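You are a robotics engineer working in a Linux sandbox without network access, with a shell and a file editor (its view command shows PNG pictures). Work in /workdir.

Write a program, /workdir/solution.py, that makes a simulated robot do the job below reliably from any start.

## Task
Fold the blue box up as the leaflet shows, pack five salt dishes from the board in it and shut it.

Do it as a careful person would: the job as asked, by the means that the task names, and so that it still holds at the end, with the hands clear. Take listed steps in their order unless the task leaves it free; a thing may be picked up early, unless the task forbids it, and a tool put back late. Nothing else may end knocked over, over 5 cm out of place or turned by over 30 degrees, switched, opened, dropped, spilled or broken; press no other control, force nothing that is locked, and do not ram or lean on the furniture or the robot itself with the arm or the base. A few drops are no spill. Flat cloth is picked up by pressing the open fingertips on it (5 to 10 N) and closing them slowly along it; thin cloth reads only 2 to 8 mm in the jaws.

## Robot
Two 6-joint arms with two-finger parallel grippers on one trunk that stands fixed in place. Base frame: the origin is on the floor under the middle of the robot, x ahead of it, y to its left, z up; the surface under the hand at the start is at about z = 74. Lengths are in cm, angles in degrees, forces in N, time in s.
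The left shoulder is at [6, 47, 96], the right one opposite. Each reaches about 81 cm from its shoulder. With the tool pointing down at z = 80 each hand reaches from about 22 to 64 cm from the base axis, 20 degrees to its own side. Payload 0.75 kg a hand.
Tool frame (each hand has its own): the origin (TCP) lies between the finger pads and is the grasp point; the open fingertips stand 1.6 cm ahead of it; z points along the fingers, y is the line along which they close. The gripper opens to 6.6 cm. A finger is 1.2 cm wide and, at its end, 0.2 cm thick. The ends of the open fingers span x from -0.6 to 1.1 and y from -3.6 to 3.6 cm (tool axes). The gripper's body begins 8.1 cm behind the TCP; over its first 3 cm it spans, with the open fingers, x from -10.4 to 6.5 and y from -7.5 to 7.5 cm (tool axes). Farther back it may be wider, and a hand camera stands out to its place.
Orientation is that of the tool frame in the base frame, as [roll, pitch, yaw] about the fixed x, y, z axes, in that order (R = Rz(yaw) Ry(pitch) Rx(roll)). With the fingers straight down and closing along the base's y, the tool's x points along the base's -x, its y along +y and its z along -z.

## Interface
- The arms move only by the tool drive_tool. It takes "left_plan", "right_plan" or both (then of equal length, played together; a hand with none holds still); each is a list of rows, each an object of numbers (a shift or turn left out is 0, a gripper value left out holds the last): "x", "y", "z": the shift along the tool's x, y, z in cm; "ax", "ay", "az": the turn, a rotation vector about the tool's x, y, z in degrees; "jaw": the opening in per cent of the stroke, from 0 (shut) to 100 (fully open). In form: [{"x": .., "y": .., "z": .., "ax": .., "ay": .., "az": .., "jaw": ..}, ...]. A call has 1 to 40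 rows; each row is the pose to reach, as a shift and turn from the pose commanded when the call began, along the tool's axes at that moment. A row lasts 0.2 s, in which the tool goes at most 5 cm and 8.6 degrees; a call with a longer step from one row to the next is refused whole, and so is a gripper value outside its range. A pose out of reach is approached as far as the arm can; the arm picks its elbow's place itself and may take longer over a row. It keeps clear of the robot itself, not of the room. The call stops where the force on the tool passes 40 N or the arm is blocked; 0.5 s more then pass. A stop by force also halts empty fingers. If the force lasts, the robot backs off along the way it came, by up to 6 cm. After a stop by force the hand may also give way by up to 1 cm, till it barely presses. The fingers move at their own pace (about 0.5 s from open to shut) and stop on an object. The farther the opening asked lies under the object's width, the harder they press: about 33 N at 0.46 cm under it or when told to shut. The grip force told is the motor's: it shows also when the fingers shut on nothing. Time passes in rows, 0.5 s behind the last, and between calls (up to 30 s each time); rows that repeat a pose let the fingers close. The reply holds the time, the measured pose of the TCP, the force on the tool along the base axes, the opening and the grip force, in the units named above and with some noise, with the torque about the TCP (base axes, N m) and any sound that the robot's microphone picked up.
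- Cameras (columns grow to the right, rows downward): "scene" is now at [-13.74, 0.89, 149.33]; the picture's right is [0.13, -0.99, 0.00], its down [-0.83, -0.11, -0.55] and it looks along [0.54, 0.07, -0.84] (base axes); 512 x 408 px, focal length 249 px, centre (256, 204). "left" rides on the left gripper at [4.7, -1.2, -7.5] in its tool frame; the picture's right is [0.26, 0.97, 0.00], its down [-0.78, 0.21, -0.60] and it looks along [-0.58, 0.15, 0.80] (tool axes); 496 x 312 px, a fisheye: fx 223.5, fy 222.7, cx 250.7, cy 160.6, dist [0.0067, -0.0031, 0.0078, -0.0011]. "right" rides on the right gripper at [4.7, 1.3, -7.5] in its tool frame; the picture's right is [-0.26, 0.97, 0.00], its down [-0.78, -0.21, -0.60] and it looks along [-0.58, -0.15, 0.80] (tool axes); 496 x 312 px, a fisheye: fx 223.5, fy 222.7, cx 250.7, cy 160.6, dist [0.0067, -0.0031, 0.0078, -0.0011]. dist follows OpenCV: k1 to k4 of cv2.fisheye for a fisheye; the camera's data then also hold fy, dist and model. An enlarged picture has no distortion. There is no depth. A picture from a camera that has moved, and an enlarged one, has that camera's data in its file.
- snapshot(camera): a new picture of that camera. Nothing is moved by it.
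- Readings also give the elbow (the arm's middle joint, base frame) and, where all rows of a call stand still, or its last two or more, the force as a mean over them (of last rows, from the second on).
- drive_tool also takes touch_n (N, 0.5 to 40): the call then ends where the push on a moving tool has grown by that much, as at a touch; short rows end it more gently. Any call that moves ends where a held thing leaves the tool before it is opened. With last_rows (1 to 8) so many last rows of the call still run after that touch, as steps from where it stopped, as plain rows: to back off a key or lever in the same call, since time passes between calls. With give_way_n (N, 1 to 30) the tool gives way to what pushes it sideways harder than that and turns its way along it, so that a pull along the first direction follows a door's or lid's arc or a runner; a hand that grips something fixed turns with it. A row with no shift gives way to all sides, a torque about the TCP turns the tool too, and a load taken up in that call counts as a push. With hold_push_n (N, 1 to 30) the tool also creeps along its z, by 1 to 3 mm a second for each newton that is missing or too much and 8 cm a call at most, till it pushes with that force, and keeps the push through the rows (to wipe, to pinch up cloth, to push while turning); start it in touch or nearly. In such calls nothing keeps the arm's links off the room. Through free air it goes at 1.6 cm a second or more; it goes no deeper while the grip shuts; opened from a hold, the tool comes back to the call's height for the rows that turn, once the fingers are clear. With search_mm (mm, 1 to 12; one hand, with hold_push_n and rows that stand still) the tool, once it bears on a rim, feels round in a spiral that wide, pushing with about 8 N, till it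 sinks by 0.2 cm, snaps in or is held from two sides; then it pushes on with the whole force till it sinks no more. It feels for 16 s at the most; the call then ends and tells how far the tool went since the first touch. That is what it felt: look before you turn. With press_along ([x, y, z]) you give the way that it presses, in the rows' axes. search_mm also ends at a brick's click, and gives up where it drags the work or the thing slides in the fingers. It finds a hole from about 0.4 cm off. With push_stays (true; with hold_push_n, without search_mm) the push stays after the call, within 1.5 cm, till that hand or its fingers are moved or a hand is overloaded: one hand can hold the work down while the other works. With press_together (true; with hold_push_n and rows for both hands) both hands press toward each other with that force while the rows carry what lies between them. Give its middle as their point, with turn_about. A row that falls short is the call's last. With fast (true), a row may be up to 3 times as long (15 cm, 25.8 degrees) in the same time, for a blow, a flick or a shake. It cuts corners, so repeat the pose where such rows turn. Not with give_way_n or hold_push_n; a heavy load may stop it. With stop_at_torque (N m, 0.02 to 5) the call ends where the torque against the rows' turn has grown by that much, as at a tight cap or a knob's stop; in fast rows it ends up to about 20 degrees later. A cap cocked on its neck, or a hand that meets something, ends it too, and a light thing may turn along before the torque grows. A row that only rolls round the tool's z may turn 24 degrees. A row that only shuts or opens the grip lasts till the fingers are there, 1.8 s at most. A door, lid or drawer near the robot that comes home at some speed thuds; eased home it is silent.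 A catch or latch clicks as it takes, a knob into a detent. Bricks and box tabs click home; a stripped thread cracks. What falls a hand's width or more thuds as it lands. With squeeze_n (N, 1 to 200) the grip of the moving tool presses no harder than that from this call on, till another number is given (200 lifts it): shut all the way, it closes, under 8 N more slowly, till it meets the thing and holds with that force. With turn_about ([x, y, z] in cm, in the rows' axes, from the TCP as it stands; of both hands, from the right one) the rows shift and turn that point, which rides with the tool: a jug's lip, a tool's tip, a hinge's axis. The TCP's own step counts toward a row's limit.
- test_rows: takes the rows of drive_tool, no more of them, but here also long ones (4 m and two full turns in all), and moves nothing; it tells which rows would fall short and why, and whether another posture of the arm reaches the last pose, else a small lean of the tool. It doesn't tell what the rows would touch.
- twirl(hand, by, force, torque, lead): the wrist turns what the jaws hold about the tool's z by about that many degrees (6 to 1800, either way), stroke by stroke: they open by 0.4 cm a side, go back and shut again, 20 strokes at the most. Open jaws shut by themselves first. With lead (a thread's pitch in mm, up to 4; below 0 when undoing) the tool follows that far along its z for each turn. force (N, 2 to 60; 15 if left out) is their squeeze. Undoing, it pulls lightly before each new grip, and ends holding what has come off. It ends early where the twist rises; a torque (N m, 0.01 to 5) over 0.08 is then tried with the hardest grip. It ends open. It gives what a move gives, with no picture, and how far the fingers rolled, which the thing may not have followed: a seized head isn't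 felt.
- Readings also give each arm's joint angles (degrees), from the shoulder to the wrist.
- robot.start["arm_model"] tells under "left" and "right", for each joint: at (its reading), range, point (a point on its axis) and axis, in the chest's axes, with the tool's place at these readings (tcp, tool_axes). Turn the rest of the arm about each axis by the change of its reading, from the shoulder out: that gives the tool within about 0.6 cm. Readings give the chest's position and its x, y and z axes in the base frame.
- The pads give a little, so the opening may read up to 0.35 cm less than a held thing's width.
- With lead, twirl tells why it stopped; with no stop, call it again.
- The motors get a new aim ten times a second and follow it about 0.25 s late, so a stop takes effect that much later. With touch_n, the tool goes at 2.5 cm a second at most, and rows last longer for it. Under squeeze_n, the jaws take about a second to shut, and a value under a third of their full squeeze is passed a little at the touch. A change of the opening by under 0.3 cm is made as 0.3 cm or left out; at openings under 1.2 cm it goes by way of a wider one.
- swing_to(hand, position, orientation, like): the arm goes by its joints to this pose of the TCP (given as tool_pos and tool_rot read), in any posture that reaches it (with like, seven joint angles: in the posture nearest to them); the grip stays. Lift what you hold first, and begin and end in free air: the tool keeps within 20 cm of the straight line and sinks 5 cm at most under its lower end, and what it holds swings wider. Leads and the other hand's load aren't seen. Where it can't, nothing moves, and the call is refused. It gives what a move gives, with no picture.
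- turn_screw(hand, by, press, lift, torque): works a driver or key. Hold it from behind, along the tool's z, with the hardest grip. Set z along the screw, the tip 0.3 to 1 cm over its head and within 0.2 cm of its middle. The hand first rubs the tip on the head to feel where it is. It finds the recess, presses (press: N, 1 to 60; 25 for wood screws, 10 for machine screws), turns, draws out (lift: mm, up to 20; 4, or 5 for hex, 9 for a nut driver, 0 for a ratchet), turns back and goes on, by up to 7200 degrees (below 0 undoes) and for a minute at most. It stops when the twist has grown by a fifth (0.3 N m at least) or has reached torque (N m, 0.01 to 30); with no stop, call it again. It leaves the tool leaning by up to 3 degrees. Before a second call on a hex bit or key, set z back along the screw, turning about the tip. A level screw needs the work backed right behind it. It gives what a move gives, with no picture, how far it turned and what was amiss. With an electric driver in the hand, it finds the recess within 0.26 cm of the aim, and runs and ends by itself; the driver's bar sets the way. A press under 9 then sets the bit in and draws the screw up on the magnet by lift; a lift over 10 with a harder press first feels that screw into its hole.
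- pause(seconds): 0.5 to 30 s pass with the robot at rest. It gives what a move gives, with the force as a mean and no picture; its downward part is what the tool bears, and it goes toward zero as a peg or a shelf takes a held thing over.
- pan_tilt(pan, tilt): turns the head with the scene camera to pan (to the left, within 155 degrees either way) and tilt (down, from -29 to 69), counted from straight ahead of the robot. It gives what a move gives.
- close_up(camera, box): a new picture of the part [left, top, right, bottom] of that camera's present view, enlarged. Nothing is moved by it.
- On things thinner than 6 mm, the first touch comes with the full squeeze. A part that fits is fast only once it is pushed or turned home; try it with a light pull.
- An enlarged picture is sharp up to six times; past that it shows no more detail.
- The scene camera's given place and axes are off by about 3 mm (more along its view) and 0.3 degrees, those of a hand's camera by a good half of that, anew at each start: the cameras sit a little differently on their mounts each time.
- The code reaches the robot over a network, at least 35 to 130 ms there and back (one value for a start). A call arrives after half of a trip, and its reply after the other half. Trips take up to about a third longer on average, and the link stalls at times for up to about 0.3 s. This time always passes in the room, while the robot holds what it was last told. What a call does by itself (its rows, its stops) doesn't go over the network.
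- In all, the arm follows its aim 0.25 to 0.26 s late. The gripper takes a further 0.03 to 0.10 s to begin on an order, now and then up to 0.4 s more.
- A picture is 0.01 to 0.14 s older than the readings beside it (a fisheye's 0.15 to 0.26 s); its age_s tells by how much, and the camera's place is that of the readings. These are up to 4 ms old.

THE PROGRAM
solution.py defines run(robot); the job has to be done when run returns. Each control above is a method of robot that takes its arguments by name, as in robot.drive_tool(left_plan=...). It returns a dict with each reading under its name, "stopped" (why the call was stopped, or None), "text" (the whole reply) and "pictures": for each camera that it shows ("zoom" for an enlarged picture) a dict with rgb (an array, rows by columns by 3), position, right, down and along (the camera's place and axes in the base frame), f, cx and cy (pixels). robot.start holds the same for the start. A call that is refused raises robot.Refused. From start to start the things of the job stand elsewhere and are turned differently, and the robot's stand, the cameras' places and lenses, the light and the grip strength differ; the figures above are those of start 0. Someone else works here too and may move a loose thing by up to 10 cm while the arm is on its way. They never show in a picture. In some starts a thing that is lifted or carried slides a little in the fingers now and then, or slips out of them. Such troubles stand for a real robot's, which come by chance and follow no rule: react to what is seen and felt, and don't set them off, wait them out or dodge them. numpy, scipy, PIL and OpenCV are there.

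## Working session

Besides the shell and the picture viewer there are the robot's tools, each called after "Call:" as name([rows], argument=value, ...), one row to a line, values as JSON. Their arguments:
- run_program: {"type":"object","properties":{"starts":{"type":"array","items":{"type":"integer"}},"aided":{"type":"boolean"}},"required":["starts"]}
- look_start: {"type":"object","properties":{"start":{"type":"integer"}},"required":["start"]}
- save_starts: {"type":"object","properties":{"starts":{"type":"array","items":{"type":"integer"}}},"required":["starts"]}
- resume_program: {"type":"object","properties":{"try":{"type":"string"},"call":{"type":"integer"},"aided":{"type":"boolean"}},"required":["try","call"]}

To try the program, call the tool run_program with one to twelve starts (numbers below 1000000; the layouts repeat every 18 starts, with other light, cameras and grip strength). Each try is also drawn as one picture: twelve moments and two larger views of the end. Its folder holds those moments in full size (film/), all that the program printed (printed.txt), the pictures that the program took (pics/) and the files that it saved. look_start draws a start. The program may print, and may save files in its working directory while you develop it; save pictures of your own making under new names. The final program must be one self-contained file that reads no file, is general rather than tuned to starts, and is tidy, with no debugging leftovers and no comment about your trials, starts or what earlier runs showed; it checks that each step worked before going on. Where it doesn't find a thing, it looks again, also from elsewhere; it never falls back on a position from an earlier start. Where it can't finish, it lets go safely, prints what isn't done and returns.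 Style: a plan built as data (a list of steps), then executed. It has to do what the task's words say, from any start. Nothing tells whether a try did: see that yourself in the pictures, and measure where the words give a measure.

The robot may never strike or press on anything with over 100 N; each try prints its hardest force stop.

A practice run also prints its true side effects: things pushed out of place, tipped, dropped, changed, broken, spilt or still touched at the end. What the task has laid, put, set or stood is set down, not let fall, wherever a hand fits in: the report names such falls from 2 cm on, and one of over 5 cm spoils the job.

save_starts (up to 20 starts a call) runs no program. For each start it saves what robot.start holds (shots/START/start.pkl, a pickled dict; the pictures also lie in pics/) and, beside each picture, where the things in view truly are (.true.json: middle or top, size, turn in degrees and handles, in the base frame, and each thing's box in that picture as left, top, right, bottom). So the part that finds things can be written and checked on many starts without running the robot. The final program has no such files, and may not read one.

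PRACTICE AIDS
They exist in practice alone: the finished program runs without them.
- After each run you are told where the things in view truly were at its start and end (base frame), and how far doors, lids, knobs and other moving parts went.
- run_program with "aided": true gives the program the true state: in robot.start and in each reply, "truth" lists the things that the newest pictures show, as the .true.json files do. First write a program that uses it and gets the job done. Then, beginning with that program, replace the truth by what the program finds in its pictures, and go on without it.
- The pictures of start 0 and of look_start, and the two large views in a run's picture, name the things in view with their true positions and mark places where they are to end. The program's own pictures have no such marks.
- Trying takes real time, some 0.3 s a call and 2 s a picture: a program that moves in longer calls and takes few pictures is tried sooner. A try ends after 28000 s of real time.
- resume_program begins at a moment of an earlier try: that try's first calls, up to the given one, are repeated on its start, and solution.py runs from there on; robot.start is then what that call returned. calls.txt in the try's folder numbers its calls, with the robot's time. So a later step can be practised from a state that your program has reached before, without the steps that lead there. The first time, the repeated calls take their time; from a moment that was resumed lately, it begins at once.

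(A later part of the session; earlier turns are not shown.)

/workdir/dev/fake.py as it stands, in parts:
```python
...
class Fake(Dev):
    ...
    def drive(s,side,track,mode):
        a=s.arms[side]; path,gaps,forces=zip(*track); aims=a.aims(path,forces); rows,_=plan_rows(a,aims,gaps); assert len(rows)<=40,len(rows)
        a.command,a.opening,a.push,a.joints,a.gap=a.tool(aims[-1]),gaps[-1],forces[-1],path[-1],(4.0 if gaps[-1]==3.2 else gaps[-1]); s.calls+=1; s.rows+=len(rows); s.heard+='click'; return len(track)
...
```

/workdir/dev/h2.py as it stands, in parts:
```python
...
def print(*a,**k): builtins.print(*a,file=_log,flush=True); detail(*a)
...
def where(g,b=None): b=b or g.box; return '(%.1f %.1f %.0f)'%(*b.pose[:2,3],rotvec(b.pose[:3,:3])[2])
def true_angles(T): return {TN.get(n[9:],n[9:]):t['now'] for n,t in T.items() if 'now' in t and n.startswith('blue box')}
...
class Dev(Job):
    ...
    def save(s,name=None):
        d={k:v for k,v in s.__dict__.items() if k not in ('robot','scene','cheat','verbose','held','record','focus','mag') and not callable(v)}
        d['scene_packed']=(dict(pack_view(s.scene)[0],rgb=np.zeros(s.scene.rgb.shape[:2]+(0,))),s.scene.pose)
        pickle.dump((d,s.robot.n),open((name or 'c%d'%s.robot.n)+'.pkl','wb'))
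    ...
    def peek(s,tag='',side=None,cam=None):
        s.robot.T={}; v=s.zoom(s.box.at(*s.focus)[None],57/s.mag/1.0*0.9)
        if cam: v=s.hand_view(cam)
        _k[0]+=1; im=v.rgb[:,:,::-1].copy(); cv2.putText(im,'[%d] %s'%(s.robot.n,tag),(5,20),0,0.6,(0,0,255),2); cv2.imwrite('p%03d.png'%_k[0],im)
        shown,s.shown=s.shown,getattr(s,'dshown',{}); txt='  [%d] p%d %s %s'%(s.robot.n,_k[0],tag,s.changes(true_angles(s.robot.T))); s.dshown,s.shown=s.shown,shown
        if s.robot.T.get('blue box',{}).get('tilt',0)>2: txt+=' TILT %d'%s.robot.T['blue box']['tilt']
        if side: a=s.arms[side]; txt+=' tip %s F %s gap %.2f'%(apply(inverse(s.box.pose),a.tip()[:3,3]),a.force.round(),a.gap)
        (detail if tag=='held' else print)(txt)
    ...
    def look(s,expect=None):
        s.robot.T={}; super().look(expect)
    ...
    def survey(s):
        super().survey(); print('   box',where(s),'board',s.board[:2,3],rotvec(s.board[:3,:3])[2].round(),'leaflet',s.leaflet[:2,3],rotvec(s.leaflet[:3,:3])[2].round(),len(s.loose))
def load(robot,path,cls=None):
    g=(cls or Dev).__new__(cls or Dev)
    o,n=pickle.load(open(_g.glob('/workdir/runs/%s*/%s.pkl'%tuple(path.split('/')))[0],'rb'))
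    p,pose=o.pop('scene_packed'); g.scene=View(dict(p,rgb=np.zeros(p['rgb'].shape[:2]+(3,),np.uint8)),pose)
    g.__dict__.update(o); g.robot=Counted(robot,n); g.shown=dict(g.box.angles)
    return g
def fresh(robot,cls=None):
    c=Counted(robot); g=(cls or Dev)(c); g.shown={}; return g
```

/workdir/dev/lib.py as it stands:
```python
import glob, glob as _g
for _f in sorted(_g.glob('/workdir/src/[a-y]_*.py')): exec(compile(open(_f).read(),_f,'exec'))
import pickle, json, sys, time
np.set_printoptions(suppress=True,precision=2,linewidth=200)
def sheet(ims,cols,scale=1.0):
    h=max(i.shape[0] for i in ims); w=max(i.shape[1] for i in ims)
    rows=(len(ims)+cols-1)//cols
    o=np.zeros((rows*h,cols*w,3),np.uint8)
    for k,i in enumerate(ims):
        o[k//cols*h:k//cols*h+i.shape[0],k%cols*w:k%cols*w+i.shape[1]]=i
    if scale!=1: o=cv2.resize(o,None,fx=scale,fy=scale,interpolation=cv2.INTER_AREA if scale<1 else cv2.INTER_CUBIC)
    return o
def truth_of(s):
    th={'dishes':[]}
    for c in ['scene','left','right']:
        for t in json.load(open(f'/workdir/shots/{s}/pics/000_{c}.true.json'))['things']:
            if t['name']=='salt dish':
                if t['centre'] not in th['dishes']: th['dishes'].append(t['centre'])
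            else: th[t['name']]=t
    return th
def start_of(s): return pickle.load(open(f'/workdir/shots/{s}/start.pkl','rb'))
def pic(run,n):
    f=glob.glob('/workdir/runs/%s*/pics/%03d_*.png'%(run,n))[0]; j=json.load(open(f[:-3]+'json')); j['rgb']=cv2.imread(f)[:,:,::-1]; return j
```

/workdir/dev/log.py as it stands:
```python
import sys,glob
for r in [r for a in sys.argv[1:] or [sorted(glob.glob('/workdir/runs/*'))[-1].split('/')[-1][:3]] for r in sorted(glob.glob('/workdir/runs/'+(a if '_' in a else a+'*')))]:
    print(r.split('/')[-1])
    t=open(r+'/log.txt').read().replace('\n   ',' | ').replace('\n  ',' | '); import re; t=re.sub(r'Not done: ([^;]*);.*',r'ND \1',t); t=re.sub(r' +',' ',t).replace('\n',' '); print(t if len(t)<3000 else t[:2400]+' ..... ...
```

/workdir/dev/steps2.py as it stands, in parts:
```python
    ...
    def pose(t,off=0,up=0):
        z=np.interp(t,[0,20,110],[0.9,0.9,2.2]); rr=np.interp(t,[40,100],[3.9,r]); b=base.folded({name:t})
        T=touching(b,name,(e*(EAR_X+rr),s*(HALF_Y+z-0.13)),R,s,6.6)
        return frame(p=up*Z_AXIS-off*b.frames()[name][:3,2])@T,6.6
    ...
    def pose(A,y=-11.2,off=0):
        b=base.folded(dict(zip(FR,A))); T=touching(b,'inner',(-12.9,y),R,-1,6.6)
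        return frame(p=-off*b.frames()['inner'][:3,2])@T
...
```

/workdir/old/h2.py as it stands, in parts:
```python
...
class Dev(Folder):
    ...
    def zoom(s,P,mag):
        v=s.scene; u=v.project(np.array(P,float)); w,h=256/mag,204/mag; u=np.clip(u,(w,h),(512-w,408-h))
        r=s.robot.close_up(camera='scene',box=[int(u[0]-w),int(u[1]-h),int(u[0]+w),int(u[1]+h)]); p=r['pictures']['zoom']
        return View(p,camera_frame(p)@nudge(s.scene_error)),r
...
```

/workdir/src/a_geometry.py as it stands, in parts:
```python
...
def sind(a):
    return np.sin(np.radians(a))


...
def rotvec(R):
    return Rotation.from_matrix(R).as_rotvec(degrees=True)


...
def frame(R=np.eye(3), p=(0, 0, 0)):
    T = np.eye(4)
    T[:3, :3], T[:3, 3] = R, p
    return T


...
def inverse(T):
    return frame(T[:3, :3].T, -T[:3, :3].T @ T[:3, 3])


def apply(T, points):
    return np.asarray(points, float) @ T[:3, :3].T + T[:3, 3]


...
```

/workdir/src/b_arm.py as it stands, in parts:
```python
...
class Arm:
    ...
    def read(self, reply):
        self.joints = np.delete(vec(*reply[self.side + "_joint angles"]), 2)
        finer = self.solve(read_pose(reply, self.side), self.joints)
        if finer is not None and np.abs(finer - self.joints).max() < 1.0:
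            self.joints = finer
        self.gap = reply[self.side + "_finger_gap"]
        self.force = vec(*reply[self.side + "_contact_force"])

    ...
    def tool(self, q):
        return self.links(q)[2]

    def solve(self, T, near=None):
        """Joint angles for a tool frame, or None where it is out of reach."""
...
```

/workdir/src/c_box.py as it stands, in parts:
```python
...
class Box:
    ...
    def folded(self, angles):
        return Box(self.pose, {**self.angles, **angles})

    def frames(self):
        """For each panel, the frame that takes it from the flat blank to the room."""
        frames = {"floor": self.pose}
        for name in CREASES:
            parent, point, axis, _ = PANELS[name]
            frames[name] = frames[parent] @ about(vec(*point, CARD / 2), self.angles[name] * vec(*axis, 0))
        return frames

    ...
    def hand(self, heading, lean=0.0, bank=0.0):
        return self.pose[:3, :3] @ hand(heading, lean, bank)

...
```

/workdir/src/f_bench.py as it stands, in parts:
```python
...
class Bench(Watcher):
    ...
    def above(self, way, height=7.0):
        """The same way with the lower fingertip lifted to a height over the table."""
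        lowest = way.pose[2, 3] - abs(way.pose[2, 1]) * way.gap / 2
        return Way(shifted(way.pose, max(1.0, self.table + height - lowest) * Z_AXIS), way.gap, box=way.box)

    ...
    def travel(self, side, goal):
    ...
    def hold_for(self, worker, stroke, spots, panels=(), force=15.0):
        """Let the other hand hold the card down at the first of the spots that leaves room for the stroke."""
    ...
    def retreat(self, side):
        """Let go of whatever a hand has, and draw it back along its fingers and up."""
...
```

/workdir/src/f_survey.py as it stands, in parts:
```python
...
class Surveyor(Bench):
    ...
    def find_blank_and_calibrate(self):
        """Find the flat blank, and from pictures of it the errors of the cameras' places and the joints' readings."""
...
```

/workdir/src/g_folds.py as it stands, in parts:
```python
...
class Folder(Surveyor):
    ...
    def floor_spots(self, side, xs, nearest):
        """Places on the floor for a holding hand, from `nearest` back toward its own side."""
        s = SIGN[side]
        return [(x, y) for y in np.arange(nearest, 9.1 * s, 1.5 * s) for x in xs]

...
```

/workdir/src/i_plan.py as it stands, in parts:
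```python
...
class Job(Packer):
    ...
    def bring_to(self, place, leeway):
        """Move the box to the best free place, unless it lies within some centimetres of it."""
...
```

```bash
cd /workdir; python3 dev/log.py
```

```text
090_start0
 box (29.6 -12.8 -12) board [37.5 16. ] 76.0 leaflet [ 65. -12.5] -14.0 5 1.peel_side c48 | [56] (32.2 -15.0 -13) | NOTE 77 r4 r force | NOTE 79 r8 r force | NOTE 81 r15 r force | trouble the right hand meets too much force | [89] (33.4 -16.2 -14) | NOTE 100 r4 r force | NOTE 102 r8 r force | NOTE 104 r11 r force | trouble the right hand meets too much force | NOTE 123 r4 r force | NOTE 125 r8 r force | NOTE 127 r13 r force | trouble the right hand meets too much force | NOTE 146 r4 r force | NOTE 148 r7 r force | NOTE 150 r11 r force | trouble the right hand meets too much force | NOTE 169 r4 r force | NOTE 171 r7 r force | NOTE 172 r3 l force | NOTE 173 r14 r force | trouble the right hand meets too much force Stopped: the right hand meets too much force. ND lift the right side wall's edge cpu 9 of 15 
090_start13
 box (33.9 -14.3 28) board [42.5 21. ] 94.0 leaflet [ 63.5 -12. ] -8.0 5 1.peel_side c48 | [128] rs=24 2.fold_side c128 | [141] rs=50 3.crease_by_lever c141 | [172] ls=21 4.fold_side c172 | NOTE 183 r3 l force | [193] (35.7 -17.4 2) ls=94 lfe=-40 lbe=-40 5.fold_side c193 | [214] rs=95 rfe=-43 rbe=-43 6.fold_ear c214 | [234] rbe=90 7.fold_ear c234 | [247] rs=89 rfe=73 | [261] rfe=89 8.fold_ear c261 | [275] (30.8 -13.0 -21) lbe=38 | [286] rs=92 | [299] (34.1 -16.4 -1) ls=92 lbe=88 9.fold_ear c299 | [312] (35.2 -15.8 2) lfe=88 10.crease_by_lever c312 | [335] front=21 11.raise_front c335 | [353] front=37 | [366] front=49 12.roll_front c366 | NOTE 406 click, click | [413] front=89 top=80 inner=99 13.crease_back c413 |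 [428] back=16 14.raise_back c428 | [447] back=36 rw=19 15.crease_lid c447 | [460] (27.1 -12.6 -7) ERR pose 1.00 0.5 lid 42/1 back 6/36 | [463] (27.1 -12.6 -7)  16.fold_wing c463 | trouble the right hand has no room for its work | trouble the right hand has no room for its work | trouble the right hand has no room for its work | trouble the right hand has no room for its work | trouble the right hand has no room for its work Stopped: the right hand has no room for its work. ND fold the lid's right wing cpu 43 of 61 
090_start16
 box (32.2 -14.1 -13) board [39. 16.5] 88.0 leaflet [61.5 -8. ] -12.0 5 1.peel_side c48 | NOTE 69 r4 r force | NOTE 72 r2 r force | NOTE 74 r4 r force | NOTE 76 r6 r force | trouble the right hand meets too much force | NOTE 95 r4 r force | NOTE 97 r7 r force | NOTE 99 r14 r force | trouble the right hand meets too much force | NOTE 117 r4 r force | NOTE 119 r8 r force | NOTE 121 r16 r force | trouble the right hand meets too much force | NOTE 139 r4 r force | NOTE 141 r7 r force | NOTE 143 r11 r force | trouble the right hand meets too much force | [160] (34.3 -17.5 -13) | NOTE 171 r4 r force | NOTE 173 r8 r force | NOTE 175 r13 r force | trouble the right hand meets too much force Stopped: the right hand meets too much force. ND lift the right side wall's edge cpu 9 of 15 
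090_start21
 box (33.0 -27.6 18) board [36.5 10.5] 138.0 leaflet [ 62.5 -19. ] 10.0 5 0.push_board c48 | dishes 5+0 err 1.1 | wished [4. 4.5] board [37. 11.] 134.0 true [40.6, 6.3] 66.0 | trouble the right hand has no room for its work | trouble the right hand has no room for its work Stopped: the right hand has no room for its work. ND push the board aside cpu 0 of 5 
090_start28
 box (33.3 -27.3 -20) board [39.5 6.5] 176.0 leaflet [ 63. -17.5] -12.0 5 0.push_board c48 | dishes 5+0 | wished [0.5 6.5] board [41.5 12. ] 174.0 true [42.7, 6.7] -3.0 1.peel_side c57 | NOTE 78 r2 r force | NOTE 80 r4 r force | NOTE 82 r7 r force | trouble the right hand meets too much force | NOTE 101 r4 r force | NOTE 103 r7 r force | NOTE 105 r10 r force | trouble the right hand meets too much force | [113] (32.7 -18.7 -20) | NOTE 123 r4 r force | NOTE 125 r8 r force | NOTE 127 r15 r force | trouble the right hand meets too much force | [135] (32.4 -18.0 -20) | [142] (32.2 -17.8 -20) | NOTE 146 r4 r force | NOTE 148 r6 r force | NOTE 150 r14 r force | trouble the right hand meets too much force | [158] (32.0 -17.4 -20) | [167] (33.4 -20.0 -21) | NOTE 179 r4 r force | NOTE 181 r8 r force | NOTE 183 r14 r force | trouble the right hand meets too much force | [191] (33.2 -19.6 -21)  Stopped: the right hand meets too much force. ND lift the right side wall's edge cpu 10 of 17 
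090_start4
 box (42.7 -26.1 13) board [52.5 2.5] 88.0 leaflet [ 72. -19.] -6.0 5 0.push_board c48 | dishes 5+0 | wished [0.3 7.7] board [53. 9.] 88.0 true [54.3, 2.6] -91.0 1.peel_side c57 | [65] (35.4 -21.3 14)  Stopped: it does not stay as it should. ND lift the right side wall's edge cpu 7 of 13 
```

```bash
cd /workdir && sed -n 3,16p runs/090_start0/detail.txt | cut -c1-150; echo; sed -n 7,22p runs/090_start4/detail.txt | cut -c1-150; echo;  sed -n 3,22p runs/090_start13/detail.txt | cut -c1-150; sed -n 72,82p runs/090_start0/calls.txt | tr '\n' ';'
```

```text
1.peel_side c48
   right slide 1.5 [0, 0]
  [56] (32.2 -15.0 -13) 
   right slide 1.5 [0, 0]
   right edge 1.2 [45, 0, 0]
   left holder 1.5 [6.6, [0.0, -1.0], 0, 42]
   landed -0.07138464264944844
  NOTE 77 r4 r force
  NOTE 79 r8 r force
  NOTE 81 r15 r force
   trouble the right hand meets too much force
  [89] (33.4 -16.2 -14) 
   right edge 1.1 [45, 0, 0]
   left holder 1.5 [6.6, [0.0, -1.0], 0, 42]

1.peel_side c57
   right slide 1.5 [0, 0]
  [65] (35.4 -21.3 14) 
   right edge 1.5 [45, 0, 0]
   left holder 1.5 [6.6, [0.0, 3.5], 0, 42]
   landed -0.13373318225291086
  [79] p1 held  tip [  0.21 -14.33   2.3 ] F [  3. -19.   9.] gap 6.59
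  [82] p2 held  tip [ -0.37 -12.08   4.87] F [10. -1. -8.] gap 6.59
   right edge 1.5 [45, 0, 0]
   landed -0.13805082790781853
  [95] p3 held  tip [  0.15 -14.49   2.29] F [  0. -21.  11.] gap 6.59
  [98] p4 held  tip [ -0.56 -12.     4.76] F [10. -0. -9.] gap 6.59
   right edge 1.5 [45, 0, 0]
   landed -0.13284579698746768
  [112] p5 held  tip [  0.02 -14.44   2.29] F [ -2. -22.   9.] gap 6.59
  [115] p6 held  tip [ -0.63 -12.2    4.87] F [11. -1. -8.] gap 6.59

1.peel_side c48
   right slide 1.5 [0, 0]
   right edge 1.5 [45, 0, 0]
   left holder 1.5 [6.6, [0.0, -1.0], 0, 42]
   landed -0.14481742583558344
  [69] p1 held  tip [ -0.   -14.47   2.31] F [ -1. -22.  10.] gap 6.60
  [72] p2 held  tip [ -0.46 -11.85   4.75] F [ 9.  0. -9.] gap 6.60
   right edge 1.5 [45, 0, 0]
   landed -0.17487781197451113
  [86] p3 held  tip [ -0.   -14.56   2.29] F [ -3. -22.  11.] gap 6.60
  [89] p4 held  tip [ -0.57 -11.72   4.67] F [12.  1. -8.] gap 6.60
   right edge 1.5 [45, 0, 0]
   landed -0.14534802553986026
  [103] p5 held  tip [ -0.03 -14.6    2.31] F [  4. -23.  10.] gap 6.60
  [106] p6 held  tip [ -0.43 -11.83   4.67] F [ 9.  1. -8.] gap 6.60
   right edge 1.5 [45, 0, 0]
   landed -0.16425547893136638
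  [119] p7 held  tip [  0.02 -14.6    2.3 ] F [  8. -21.  10.] gap 6.60
  [122] p8 held rs=49 tip [  0.   -13.12   5.33] F [ 14. -10.   0.] gap 6.60
  [128] rs=24
72 136.9 s drive_tool;73 137.0 s close_up;74 138.9 s drive_tool;75 139.7 s drive_tool;76 140.9 s drive_tool;77 142.3 s drive_tool;78 143.6 s drive_tool;79 145.8 s drive_tool;80 147.0 s drive_tool;81 150.4 s drive_tool;82 151.6 s drive_tool;
```

```bash
cd /workdir && cat dev/kp.py | head -20; cat > solution.py <<'E'
import sys; sys.path.insert(0,'/workdir/dev')
from h2 import *
def run(robot):
    g=fresh(robot); g.record=False; g.find_blank_and_calibrate(); g.survey(); g.bring_to(FLAT_PLACE,2.0); g.save('flat'); print('flat',g.robot.n,where(g))
    name='right side'; D=[]; drive=g.drive
    def drive2(side,track,mode):
        r=drive(side,track,mode); a=g.arms[side]; L=g.robot.last
        D.append((side,a.solve(a.command,a.joints),a.joints.copy(),vec(*L[side+'_contact_force'],*L[side+'_wrist_torque']),a.sense.copy(),bool(L['stopped']))); return r
    g.drive=drive2
    def mk(bank):
        R=g.box.hand(0,0,bank)
        def way(angle,off,level,up=0.0,push=0.0,down=0.0):
            box=g.box.folded({name:angle}); panel=box.frames()[name]
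            point=apply(panel,(0,-SIDE_TOP-off,level))+up*Z_AXIS
            return Way(frame(R,point+R[:,1]*STROKE/2),STROKE,push*panel[:3,1]-down*Z_AXIS,box)
        return way
    w=mk(30); g.hold_for('right',Stroke([w(0,1,0.1)],[w(0,0,0.1),mk(20)(0,0,0.1)],[],(name,)),g.floor_spots('left',(0,),2.0))
    g.travel('right',g.above(w(0,1,0.1)))
    def tipy():
        a=g.arms['right']; return apply(inverse(g.box.pose)@a.tip(),(0,-STROKE/2,0))[1:]
    for bank in (20,32,45):
        for push,down in ((1.0,0),(2.5,0),(5,0),(2.5,1.5),(1.0,1.5)):
            g.look(); way=mk(bank); lv=0.2*sind(bank)
            try:
                g.go('right',[way(0,0.6,lv,0.7)],settle=1)
                landed=g.go('right',[way(0,0.6,lv),way(0,0.6,lv,down=2)],speed=2,mode=PRESSING)[2]; lv+=landed+0.02
                g.go('right',[way(0,0,lv,down=down),way(0,-0.05,lv,push=push,down=down)],speed=1,mode=PRESSING); t=tipy(); F=g.arms['right'].force@g.box.pose[:3,:3]
                if push==2.5 and not down: g.peek('b%d'%bank,cam='right')
                g.go('right',[way(a,-0.08,lv,push=push) for a in (3,6,9,12)],speed=1,mode=PRESSING); t2=tipy()
                g.robot.T={}; g.zoom(g.box.at(0,-15,0)[None],14); rs=true_angles(g.robot.T).get(name,-9)
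                print('b%d p%.1f d%.1f land %.2f'%(bank,push,down,landed),t,F.round(),t2,'rs %.0f'%rs)
                g.go('right',[way(12,0,lv),way(12,0.8,lv)],speed=4,mode=PRESSING)
            except Blocked as e: print('b%d p%.1f'%(bank,push),'blocked'); g.retreat('right')
    pickle.dump((D,g.arms),open('D.pkl','wb'))
E
sed -i 's/p%d %s %s/p%d %s %s/' dev/h2.py
```

```text
import sys; sys.path.insert(0,'dev')
from kin import *
import pickle
np.set_printoptions(suppress=True,precision=2,linewidth=200,sign=' ')
for run in sys.argv[1:]:
  L=pickle.load(open(run+'/fr.pkl','rb'))
  for b in range(4):
    D=L[43*b:43*b+43]; S=[]
    for i,(h,tag,qs,r) in enumerate(D):
        if qs is not None: qc=qs[-1]
        q=ik(h,np.array(r[h+'_tool_pos']),rpy(r[h+'_tool_rot']))
        p,R,O,A=fk(h,q,True)
        J=np.array([np.r_[np.cross(a,(p-o)/100),a] for o,a in zip(O,A)])
        S.append((qc-q,J@np.r_[r[h+'_contact_force'],r[h+'_wrist_torque']]))
    lag=np.array([s[0] for s in S]);t=-np.array([s[1] for s in S])
    fit=[np.polyfit(lag[:,j],t[:,j],1) for j in range(6)]
    print(h[0],'Nm/deg',np.array([f[0] for f in fit]),'icpt',np.array([f[1] for f in fit]),'res',np.array([np.std(t[:,j]-np.polyval(fit[j],lag[:,j])) for j in range(6)]),'tau range',np.percentile(t,8,axis=0),np.percentile(t,92,axis=0))
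```

Call:
run_program(starts=[0,13], aided=true)

```text
start 0: the program ran to its end; ended at 269 s after 195 calls; force stops 7, the hardest at 55 N; side effects: gift box is still touched; picture: runs/091_start0/film.png
truly, at the start (base frame, cm): blue box middle [29.3, -13.0, 74.1], turned -102.0 degrees; salt dish middle [41.1, 11.5, 76.4], turned -103.0 degrees; blue box inside top [29.5, -13.1, 74.3], turned -102.0 degrees; salt dish middle [31.0, 21.6, 76.4], turned -103.0 degrees; salt dish middle [46.6, 18.1, 76.4], turned -103.0 degrees; salt dish middle [33.3, 13.3, 76.4], turned -103.0 degrees; salt dish middle [38.8, 19.8, 76.4], turned -103.0 degrees; board middle [38.0, 16.1, 74.6], turned -103.0 degrees; blue box left side middle [32.3, 1.8, 74.1], turned to 0.0 degrees (shut 90.0, open 0.0); blue box left front ear middle [24.3, 3.4, 74.1], turned to 0.0 degrees (shut 90.0, open 0.0); blue box left back ear middle [40.2, 0.1, 74.1], turned to 0.0 degrees (shut 90.0, open 0.0); blue box front wall middle [21.3, -11.4, 74.1], turned to -0.0 degrees (shut 90.0, open 0.0); blue box wall top middle [19.1, -10.9, 74.1], turned to -0.0 degrees (shut 90.0, open 0.0); blue box inner wall middle [16.9, -10.5, 74.1], turned to -0.0 degrees (shut 90.0, open 0.0); blue box back wall middle [37.2, -14.7, 74.1], turned to -0.0 degrees (shut 90.0, open 0.0); blue box left lid wing middle [47.8, -2.5, 74.1], turned to 0.0 degrees (shut 90.0, open 0.0)
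truly, at the end (base frame, cm): blue box middle [32.6, -15.4, 74.1], turned -102.0 degrees; salt dish middle [41.1, 11.5, 76.4], turned -103.0 degrees; blue box inside top [32.8, -15.5, 74.3], turned -102.0 degrees; salt dish middle [31.0, 21.6, 76.4], turned -103.0 degrees; salt dish middle [46.6, 18.1, 76.4], turned -103.0 degrees; salt dish middle [33.3, 13.3, 76.4], turned -103.0 degrees; salt dish middle [38.8, 19.8, 76.4], turned -103.0 degrees; blue box right side middle [29.5, -30.2, 74.2], turned to 0.1 degrees (shut 90.0, open 0.0); blue box front wall middle [24.7, -13.8, 74.2], turned to 0.1 degrees (shut 90.0, open 0.0); blue box back wall middle [40.6, -17.1, 74.1], turned to 0.0 degrees (shut 90.0, open 0.0); blue box right back ear middle [37.4, -31.9, 74.2], turned to 0.2 degrees (shut 90.0, open 0.0); blue box right front ear middle [21.5, -28.5, 74.2], turned to 0.1 degrees (shut 90.0, open 0.0); blue box wall top middle [22.4, -13.3, 74.2], turned to -0.0 degrees (shut 90.0, open 0.0); blue box inner wall middle [20.3, -12.8, 74.2], turned to -0.0 degrees (shut 90.0, open 0.0); blue box left side middle [35.7, -0.6, 74.2], turned to 0.1 degrees (shut 90.0, open 0.0); blue box left front ear middle [27.7, 1.0, 74.2], turned to 0.1 degrees (shut 90.0, open 0.0)
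truly, parts that move: blue box left side turns from 90 (shut) to 0 (open) degrees: 0 at the start, 0 to 0.1 on the way, 0.1 at the end; blue box left front ear turns from 90 (shut) to 0 (open) degrees: 0 at the start, 0 to 0.1 on the way, 0.1 at the end; blue box left back ear turns from 90 (shut) to 0 (open) degrees: 0 at the start, 0 to 0.2 on the way, 0.2 at the end; blue box front wall turns from 90 (shut) to 0 (open) degrees: -0 at the start, -0 to 0.1 on the way, 0.1 at the end; blue box wall top turns from 90 (shut) to 0 (open) degrees: -0 at the start, -0 to -0 on the way, -0 at the end; blue box inner wall turns from 90 (shut) to 0 (open) degrees: -0 at the start, -0 to -0 on the way, -0 at the end; blue box back wall turns from 90 (shut) to 0 (open) degrees: -0 at the start, -0 to 0.1 on the way, 0 at the end; blue box left lid wing turns from 90 (shut) to 0 (open) degrees: 0 at the start, 0 to 0 on the way, 0 at the end

start 13: the program ran to its end; ended at 238 s after 189 calls; force stops 0; side effects: gift box is still touched; picture: runs/091_start13/film.png
truly, at the start (base frame, cm): blue box middle [32.9, -14.4, 74.1], turned -62.0 degrees; salt dish middle [43.1, 25.3, 76.4], turned -86.0 degrees; blue box inside top [33.1, -14.3, 74.3], turned -62.0 degrees; salt dish middle [51.1, 25.9, 76.4], turned -86.0 degrees; salt dish middle [39.7, 17.5, 76.4], turned -86.0 degrees; salt dish middle [47.6, 18.0, 76.4], turned -86.0 degrees; salt dish middle [35.2, 24.8, 76.4], turned -86.0 degrees; blue box back wall middle [40.1, -10.6, 74.1], turned to -0.0 degrees (shut 90.0, open 0.0); blue box left side middle [25.8, -1.1, 74.1], turned to 0.0 degrees (shut 90.0, open 0.0); blue box left back ear middle [32.9, 2.7, 74.1], turned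 to 0.0 degrees (shut 90.0, open 0.0); blue box lid middle [46.8, -7.0, 74.1], turned to -0.0 degrees (shut 90.0, open 0.0); blue box front wall middle [25.7, -18.2, 74.1], turned to -0.0 degrees (shut 90.0, open 0.0); blue box left lid wing middle [40.4, 5.6, 74.1], turned to 0.0 degrees (shut 90.0, open 0.0); blue box wall top middle [23.7, -19.3, 74.1], turned to -0.0 degrees (shut 90.0, open 0.0); blue box left front ear middle [18.5, -5.0, 74.1], turned to 0.0 degrees (shut 90.0, open 0.0); blue box inner wall middle [21.8, -20.4, 74.1], turned to 0.0 degrees (shut 90.0, open 0.0)
truly, at the end (base frame, cm): blue box middle [33.0, -16.8, 74.1], turned -62.0 degrees; salt dish middle [43.1, 25.3, 76.4], turned -86.0 degrees; blue box inside top [33.1, -16.8, 74.3], turned -62.0 degrees; salt dish middle [51.1, 25.9, 76.4], turned -86.0 degrees; salt dish middle [47.6, 18.0, 76.4], turned -86.0 degrees; salt dish middle [35.2, 24.8, 76.4], turned -86.0 degrees; blue box right side middle [40.0, -30.2, 74.2], turned to 0.3 degrees (shut 90.0, open 0.0); blue box front wall middle [25.8, -20.6, 74.2], turned to 0.1 degrees (shut 90.0, open 0.0); blue box back wall middle [40.2, -13.1, 74.1], turned to 0.1 degrees (shut 90.0, open 0.0); blue box right back ear middle [47.1, -26.4, 74.2], turned to 0.1 degrees (shut 90.0, open 0.0); blue box right front ear middle [32.7, -34.0, 74.2], turned to 0.0 degrees (shut 90.0, open 0.0); blue box wall top middle [23.7, -21.7, 74.2], turned to -0.0 degrees (shut 90.0, open 0.0); blue box left side middle [25.9, -3.5, 74.2], turned to 0.1 degrees (shut 90.0, open 0.0); blue box inner wall middle [21.8, -22.7, 74.2], turned to -0.0 degrees (shut 90.0, open 0.0); blue box left back ear middle [33.1, 0.3, 74.2], turned to 0.1 degrees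 (shut 90.0, open 0.0); blue box left front ear middle [18.6, -7.3, 74.2], turned to 0.0 degrees (shut 90.0, open 0.0)
truly, parts that move: blue box back wall turns from 90 (shut) to 0 (open) degrees: -0 at the start, -0 to 0.1 on the way, 0.1 at the end; blue box left side turns from 90 (shut) to 0 (open) degrees: 0 at the start, 0 to 0.1 on the way, 0.1 at the end; blue box left back ear turns from 90 (shut) to 0 (open) degrees: 0 at the start, 0 to 0.1 on the way, 0.1 at the end; blue box lid turns from 90 (shut) to 0 (open) degrees: -0 at the start, -0.1 to -0 on the way, -0.1 at the end; blue box front wall turns from 90 (shut) to 0 (open) degrees: -0 at the start, -0 to 0.2 on the way, 0.1 at the end; blue box left lid wing turns from 90 (shut) to 0 (open) degrees: 0 at the start, 0 to 0 on the way, 0 at the end; blue box wall top turns from 90 (shut) to 0 (open) degrees: -0 at the start, -0 to -0 on the way, -0 at the end; blue box left front ear turns from 90 (shut) to 0 (open) degrees: 0 at the start, 0 to 0 on the way, 0 at the end
```

```bash
cd /workdir; cat runs/091*/log.txt | grep -v "^  \[" ; tail -3 runs/091*/printed.txt
```

```text
   box (29.7 -12.8 -12) board [37.5 16. ] 76.0 leaflet [ 65.  -12.5] -14.0 5
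flat 56 (33.3 -16.0 -12)
b20 p1.0 d0.0 land -0.01 [-16.98   0.09] [ -6. -13.   7.] [-16.6    0.76] rs 0
b20 p2.5 d0.0 land 0.03 [-16.89   0.09] [ -8. -12.   3.] [-16.5    0.94] rs 0
b20 p5.0 d0.0 land -0.10 [-16.92  -0.04] [ -8. -23.  14.] [-16.87   0.5 ] rs 8
b20 p2.5 d1.5 land 0.09 [-16.8    0.23] [ -6. -10.   6.] [-16.45   1.03] rs 0
b20 p1.0 d1.5 land -0.10 [-16.98  -0.05] [-12. -12.  10.] [-16.95   0.46] rs 8
  NOTE 109 r5 r force
  NOTE 111 r10 r force
  NOTE 113 r18 r force
b32 p1.0 blocked
  NOTE 120 r5 r force
b32 p2.5 d0.0 land -0.09 [-17.38   0.02] [ -9. -23.  21.] [-16.63   0.71] rs 1
b32 p5.0 d0.0 land 0.07 [-16.71   0.15] [ -2. -15.   5.] [-16.12   1.13] rs 1
b32 p2.5 d1.5 land 0.02 [-16.86   0.12] [ -7. -13.   6.] [-16.32   0.99] rs 1
b32 p1.0 d1.5 land -0.05 [-16.94   0.02] [ -9. -11.   9.] [-16.74   0.87] rs 1
b45 p1.0 d0.0 land -0.00 [-16.95   0.1 ] [-1. -8. -8.] [-16.78   0.81] rs 0
b45 p2.5 d0.0 land -0.00 [-16.89   0.19] [ 1. -9. -9.] [-16.74   0.93] rs 0
b45 p5.0 d0.0 land -0.05 [-16.92   0.09] [ -5. -18.   5.] [-16.4    0.91] rs 0
  NOTE 181 r5 r force
  NOTE 183 r10 r force
  NOTE 185 r17 r force
b45 p2.5 blocked
b45 p1.0 d1.5 land -0.09 [-17.43   0.05] [ -9. -22.  23.] [-16.82   0.84] rs 0
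   box (33.9 -14.4 28) board [42.5 21. ] 94.0 leaflet [ 63.5 -12. ] -8.0 5
flat 55 (34.0 -17.0 28)
b20 p1.0 d0.0 land -0.11 [-16.85   0.17] [ 8. -5. -7.] [-16.46   0.85] rs 0
b20 p2.5 d0.0 land -0.03 [-15.94   0.17] [13. -4. -8.] [-15.89   0.82] rs 0
b20 p5.0 d0.0 land -0.12 [-17.04  -0.09] [  4. -19.   6.] [-16.85   0.71] rs 12
b20 p2.5 d1.5 land -0.12 [-17.15  -0.1 ] [  3. -13.  11.] [-16.89   0.64] rs 12
b20 p1.0 d1.5 land -0.05 [-17.04  -0.06] [ 6. -6. -8.] [-16.54   0.98] rs 1
b32 p1.0 d0.0 land -0.08 [-16.91   0.16] [10. -7. -8.] [-16.49   0.89] rs 0
b32 p2.5 d0.0 land -0.15 [-16.98   0.13] [  9. -12.  -8.] [-16.88   0.85] rs 11
b32 p5.0 d0.0 land -0.08 [-14.99   0.25] [ 11.  -3. -10.] [-14.83   0.91] rs 0
b32 p2.5 d1.5 land -0.09 [-17.02   0.02] [  9. -12.  -7.] [-16.88   0.85] rs 11
b32 p1.0 d1.5 land -0.09 [-17.02  -0.06] [ 4. -5. -9.] [-16.49   0.9 ] rs 0
b45 p1.0 d0.0 land -0.21 [-17.03   0.01] [ 5. -6. -8.] [-16.94   0.67] rs 8
b45 p2.5 d0.0 land -0.12 [-17.     0.13] [ 12. -14.  -9.] [-16.88   0.74] rs 9
b45 p5.0 d0.0 land -0.07 [-17.     0.29] [  4. -20.  -8.] [-14.8    0.84] rs 1
b45 p2.5 d1.5 land -0.20 [-17.    -0.02] [ 11. -14.  -8.] [-16.9    0.63] rs 8
b45 p1.0 d1.5 land -0.18 [-17.02  -0.05] [ 4. -7. -7.] [-16.45   0.72] rs 0tail: option used in invalid context -- 3
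```

```bash
cd /workdir && cat > /tmp/a.py <<'E'
exec(open('/workdir/dev/lib.py').read())
for run in ('091_start0','091_start13'):
    D,arms=pickle.load(open('/workdir/runs/%s/D.pkl'%run,'rb')); a=arms['right']; S=[]
    for side,aim,q,W,sense,stop in D:
        if side!='right' or stop: continue
        T=a.tool(q); J=np.array([np.r_[(a.tool(q+d)[:3,3]-a.tool(q-d)[:3,3]),np.radians(rotvec(a.tool(q+d)[:3,:3]@a.tool(q-d)[:3,:3].T))] for d in 0.5*np.eye(6)])*180/np.pi
        S.append((aim-q,-J@np.r_[W[:3],100*W[3:]]))
    lag=np.array([s[0] for s in S]); t=np.array([s[1] for s in S]); fit=[np.polyfit(lag[:,j],t[:,j],1) for j in range(6)]
    print('K',np.array([f[0] for f in fit]).round(),'icpt',np.array([f[1] for f in fit]).round(),'res',np.array([np.std(t[:,j]-np.polyval(fit[j],lag[:,j])) for j in range(6)]).round(),'\nlag range',lag.min(0),lag.max(0),'q',q.round())
    print(np.c_[lag[8:28,:5],t[8:28,:5].round()])
E
python3 /tmp/a.py | head -26
```

```text
Traceback (most recent call last):
  File "/tmp/a.py", line 3, in <module>
    D,arms=pickle.load(open('/workdir/runs/%s/D.pkl'%run,'rb')); a=arms['right']; S=[]
           ~~~~~~~~~~~^^^^^^^^^^^^^^^^^^^^^^^^^^^^^^^^^^^^^^^^^
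ModuleNotFoundError: No module named 'h2'
```

```bash
cd /workdir && sed -i "1s#.*#import sys,os; sys.path.insert(0,'/workdir/dev'); os.chdir('/tmp'); from h2 import *; from builtins import print#" /tmp/a.py; python3 /tmp/a.py | head -26
```

```text
K [132. 130. 645.   9. 199.   1.] icpt [  3. -44. -11.  37.  57.  -3.] res [ 90. 101. 128.  73. 125.   6.] 
lag range [-0.63 -1.58 -0.99 -3.01 -1.25 -0.75] [1.82 1.   0.68 0.87 0.75 2.7 ] q [  6.  20. 150.  92.  44. -74.]
[[  -0.29    0.78   -0.62   -2.45   -0.78 -114.    -18.   -404.     42.   -216.  ]
 [  -0.49    0.82   -0.65   -2.17   -0.17  -27.    -72.   -409.     44.   -162.  ]
 [  -0.22    0.88   -0.36   -1.82   -0.65  -56.     45.   -256.     26.   -149.  ]
 [   0.41    0.7    -0.87   -2.31   -0.02   67.   -155.   -578.     77.    -82.  ]
 [   0.07   -1.     -0.3    -1.14   -0.35    1.   -352.   -316.     41.      6.  ]
 [  -0.47   -0.9     0.23   -2.72    0.07   27.    -74.    396.    -57.    196.  ]
 [   0.1     0.8    -0.56   -1.76   -0.69   -0.    -27.   -400.     50.   -160.  ]
 [  -0.02    0.77    0.35   -2.78   -0.43   99.    289.    297.    -17.     57.  ]
 [   1.01    0.65   -0.99   -1.62    0.27  278.    -10.   -755.    155.    -19.  ]
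 [   1.17   -1.54   -0.74   -2.01    0.5   317.   -415.   -346.    104.    193.  ]
 [  -0.32   -0.96    0.24   -2.95   -0.01   37.    -91.    376.    -43.    199.  ]
 [   0.13    0.66   -0.59   -2.33   -0.64  -28.    -85.   -451.     48.   -176.  ]
 [  -0.03    0.98   -0.31   -0.94   -0.69    2.     44.   -269.     33.   -127.  ]
 [   0.37    0.83   -0.7    -2.07   -0.4    43.    -46.   -434.     69.   -125.  ]
 [   0.03   -0.86   -0.54   -2.21    0.06   24.   -293.   -195.     33.     47.  ]
 [  -0.41   -0.78    0.4    -1.74   -0.11   27.   -111.    395.    -47.    211.  ]
 [   0.2     0.99   -0.63   -1.77   -0.72  -17.    -41.   -415.     42.   -171.  ]
 [   0.09    1.     -0.58   -1.65   -0.67   -7.     -6.   -367.     53.   -152.  ]
 [  -0.29    0.93   -0.48   -1.7    -0.21  -39.    -39.   -384.     37.   -106.  ]
 [   0.29    0.95   -0.57   -1.51   -0.56   -3.    -40.   -645.     67.   -156.  ]]
K [339. 118. 710.  76. 353.   4.] icpt [ 36.  24. -79.  78. 103.  -2.] res [ 86. 106. 165.  46. 201.   6.] 
lag range [-0.56 -1.73 -0.97 -1.17 -1.02 -0.12] [2.55 0.77 0.75 0.5  0.96 1.14] q [  3.  38. 102.  46.  72. -50.]
[[  -0.14    0.73    0.34   -0.58   -0.34   53.    223.    177.     -8.     -4.  ]
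 [  -0.2     0.7     0.25   -0.67   -0.27   21.    236.    177.    -27.     -4.  ]
```

```bash
cd /workdir && cat > /tmp/a.py <<'E'
import sys,os; sys.path.insert(0,'/workdir/dev'); os.chdir('/tmp'); from h2 import *; from builtins import print
D,arms=pickle.load(open('/workdir/runs/091_start13/D.pkl','rb')); S=[]
for side,aim,q,W,sense,stop in D:
    a=arms[side]; T=a.tool(q); J=np.array([np.r_[(a.tool(q+d)[:3,3]-a.tool(q-d)[:3,3]),np.radians(rotvec(a.tool(q+d)[:3,:3]@a.tool(q-d)[:3,:3].T))] for d in 0.5*np.eye(6)])*180/np.pi
    S.append(np.r_[side=='left',aim-q,(-J@np.r_[W[:3],100*W[3:]]).round(),W])
S=np.array(S); print(S[S[:,0]==1][:,1:]); R=S[S[:,0]==0]; R=R[np.argsort(R[:,1])]; print(R[::6,1:]); print(R[-4:,1:])
E
python3 /tmp/a.py; ls runs/*/fr.pkl; python3 dev/kp.py $(dirname $(ls runs/*/fr.pkl | head -1)) | cut -c1-170
```

```text
[[   0.14    0.34   -0.66    0.78    0.24   -0.26   13.   -225.   -598.     10.   -433.      5.    -10.8    25.4     1.8    -0.33   -0.23   -0.02]
 [   0.1     0.22   -0.26    0.7    -0.7    -0.15  -48.   -150.   -556.      6.   -448.     13.    -10.8    23.4     5.9     0.48    0.06   -0.07]
 [   0.11    2.41    1.69    0.7     0.62   -0.49  -10.    948.    399.      0.     52.      1.     -3.8     8.4    16.     -0.64   -0.3     0.  ]]
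[[  -0.56    0.55   -0.18   -0.81   -0.14    0.31 -205.     24.   -374.     63.   -236.      5.    -13.4     0.5     5.7    -0.11   -0.37   -0.24]
 [  -0.39    0.54   -0.24   -0.95   -0.07    0.21 -173.      5.   -357.     61.   -213.     -6.    -12.5     0.2     4.9    -0.14   -0.29   -0.31]
 [  -0.34    0.52   -0.06   -0.8    -0.67    0.11  -97.     80.   -165.     18.   -195.      0.     -5.7    -0.4     5.7     0.17    0.29    0.21]
 [  -0.31    0.65   -0.31   -0.8    -0.36    0.46  -94.     50.   -227.     34.   -208.      4.     -7.     -1.3     5.7     0.07    0.34    0.24]
 [  -0.29    0.65   -0.04   -0.65   -0.62    0.14 -113.     28.   -312.     17.   -245.     -0.     -9.2    -1.6     6.3    -0.02    0.36    0.13]
 [  -0.19    0.77    0.31   -0.76   -0.2     0.29   40.    204.    161.    -23.    -11.      1.      2.9    -0.2     5.1     0.      0.4     0.15]
 [  -0.11    0.68    0.55   -0.6    -0.52    0.32   30.    220.    156.    -16.    -17.     11.      2.3    -0.4     5.6     0.02    0.3     0.22]
 [  -0.07    0.61   -0.22   -1.     -0.46    0.74  -47.     37.   -288.     63.   -231.      2.     -8.6    -3.3     6.      0.1     0.32    0.19]
 [  -0.04    0.61    0.41   -1.04    0.11    0.91  -24.    228.    172.    -39.     42.      3.      1.1     1.5     4.4    -0.11   -0.42   -0.09]
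 [  -0.01    0.61    0.71   -0.46   -0.76    0.51   27.    212.    169.    -18.    -13.     11.      2.9    -0.1     5.3     0.01    0.38    0.25]
 [   0.01   -1.56    0.34   -0.85   -0.01    0.67  197.   -133.    355.    -18.    337.     -1.     12.4     1.5   -10.1    -0.09   -0.27   -0.14]
 [   0.1     0.5    -0.08   -0.84   -0.93    0.66  -75.     10.   -304.     54.   -236.      0.     -8.8    -2.5     5.4     0.13    0.36    0.18]
 [   0.4    -1.52    0.35   -0.36   -0.21    0.29  173.   -208.    114.     72.    231.      7.      6.1    -1.9    -9.2    -0.27   -0.34   -0.03]
 [   0.66   -1.55    0.46   -0.65    0.56    0.99  406.   -132.    476.      3.    479.      9.     16.4    -3.3   -12.4    -0.34   -0.51   -0.2 ]
 [   1.18   -1.66    0.68   -0.26    0.38    0.93  403.   -124.    474.     73.    440.      2.     16.8    -2.8   -12.1    -0.03   -0.53   -0.16]
 [   2.55    0.63    0.64    0.5     0.48    0.89  725.    363.    433.    212.    238.      2.     13.    -15.1     5.8    -0.5    -0.01    0.13]]
[[  1.53   0.7    0.71  -0.17  -0.22   0.55 483.   519.   427.   115.   150.    -5.     8.8   -9.8   10.9   -0.59  -0.17   0.02]
 [  2.05  -1.38   0.52   0.22   0.96   1.01 689.   -63.   519.   160.   493.   -15.    19.3   -9.5  -10.7   -0.17  -0.56  -0.32]
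 [  2.36  -1.05   0.49   0.34   0.44   0.34 762.   -63.   342.   177.   399.    -3.    12.4  -15.5   -7.9   -0.42  -0.36  -0.17]
 [  2.55   0.63   0.64   0.5    0.48   0.89 725.   363.   433.   212.   238.     2.    13.   -15.1    5.8   -0.5   -0.01   0.13]]
runs/005_start11/fr.pkl
runs/005_start5/fr.pkl
runs/027_start27/fr.pkl
runs/027_start3/fr.pkl
r Nm/deg [ 0.93 -0.54  7.96  0.6  -2.4   0.06] icpt [ 0.04 -0.67 -0.67  0.15 -0.13  0.02] res [ 0.22  0.65  1.92  0.15  2.27  0.07] tau range [-0.39 -1.56 -5.05 -0.26 -2.
r Nm/deg [ 1.03  0.56  7.54  0.39 -2.8   0.19] icpt [ 0.02 -0.41 -0.78 -0.03 -0.78  0.03] res [ 0.35  1.5   1.81  0.13  1.91  0.07] tau range [-0.39 -2.5  -5.07 -0.14 -2.
r Nm/deg [ 1.06  0.44  6.74  0.78 -1.54  0.12] icpt [ 0.02 -0.46  0.65  0.62  0.48 -0.03] res [ 0.21  1.18  1.11  0.23  1.53  0.06] tau range [-0.39 -2.46 -4.54 -0.33 -2.
l Nm/deg [ 1.51  1.15  8.09 -0.11 -2.76  0.03] icpt [ 0.08 -0.42 -0.11  0.04 -0.52 -0.01] res [ 0.36  1.52  1.69  0.09  1.53  0.06] tau range [-0.44 -3.54 -4.78 -0.1  -2.
```

```bash
cd /workdir && cat > solution.py <<'E'
import sys; sys.path.insert(0,'/workdir/dev')
from h2 import *
def run(robot):
    g=fresh(robot); g.record=False; g.find_blank_and_calibrate(); g.survey(); g.bring_to(FLAT_PLACE,2.0); g.save('flat'); print('flat',g.robot.n,where(g))
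    name='right side'
    def mk(bank,x=0):
        R=g.box.hand(0,0,bank)
        def way(angle,off,level,up=0.0,push=0.0,down=0.0):
            box=g.box.folded({name:angle}); panel=box.frames()[name]
            point=apply(panel,(x,-SIDE_TOP-off,level))+up*Z_AXIS
            return Way(frame(R,point+R[:,1]*STROKE/2),STROKE,push*panel[:3,1]-down*Z_AXIS,box)
        return way
    w=mk(20); g.hold_for('right',Stroke([w(0,1,0.1)],[w(0,0,0.1),mk(10,3)(0,0,0.1)],[],(name,)),g.floor_spots('left',(0,),2.0))
    g.travel('right',g.above(w(0,1,0.1)))
    def tipy():
        a=g.arms['right']; return apply(inverse(g.box.pose)@a.tip(),(0,-STROKE/2,0))[1:]
    def rs():
        g.robot.T={}; g.zoom(g.box.at(0,-15,0)[None],14); return true_angles(g.robot.T).get(name,-9)
    L=[(b,p,d,x) for b in (10,20) for p,d,x in ((3.5,1.5,0),(3.5,3,3),(2.5,2,0),(5,2,3),(3.5,0,0))]+[(15,3.5,2,0)]
    for k,(bank,push,down,x) in enumerate(L):
            g.look(); way=mk(bank,x); lv=0.2*sind(bank)
            try:
                g.go('right',[way(0,0.5,lv,0.7)],settle=1)
                landed=g.go('right',[way(0,0.5,lv),way(0,0.5,lv,down=5)],speed=2,mode=PRESSING)[2]; lv+=landed+0.02
                g.go('right',[way(0,0.5,lv,down=down),way(0,0,lv,down=down),way(0,-0.05,lv,push=push,down=down)],speed=1,mode=PRESSING); t=tipy(); F=g.arms['right'].force@g.box.pose[:3,:3]
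                g.go('right',[way(a,-0.08,lv,push=push) for a in (3,6,9,12)],speed=1,mode=PRESSING); t2=tipy()
                print('b%d p%.1f d%.1f land %.2f'%(bank,push,down,landed),t,F.round(),t2,'rs %.0f'%rs())
                if k==len(L)-1:
                    for a in (20,28,36,44): g.go('right',[way(a-4,-0.1,lv,push=push),way(a,-0.1,lv,push=push)],speed=1,mode=PRESSING); print(a,rs(),tipy(),g.arms['right'].force.round())
                else: g.go('right',[way(12,0,lv),way(12,0.8,lv)],speed=4,mode=PRESSING)
            except Blocked as e: print('b%d p%.1f'%(bank,push),'blocked'); g.retreat('right')
E
```

```text
(no output)
```

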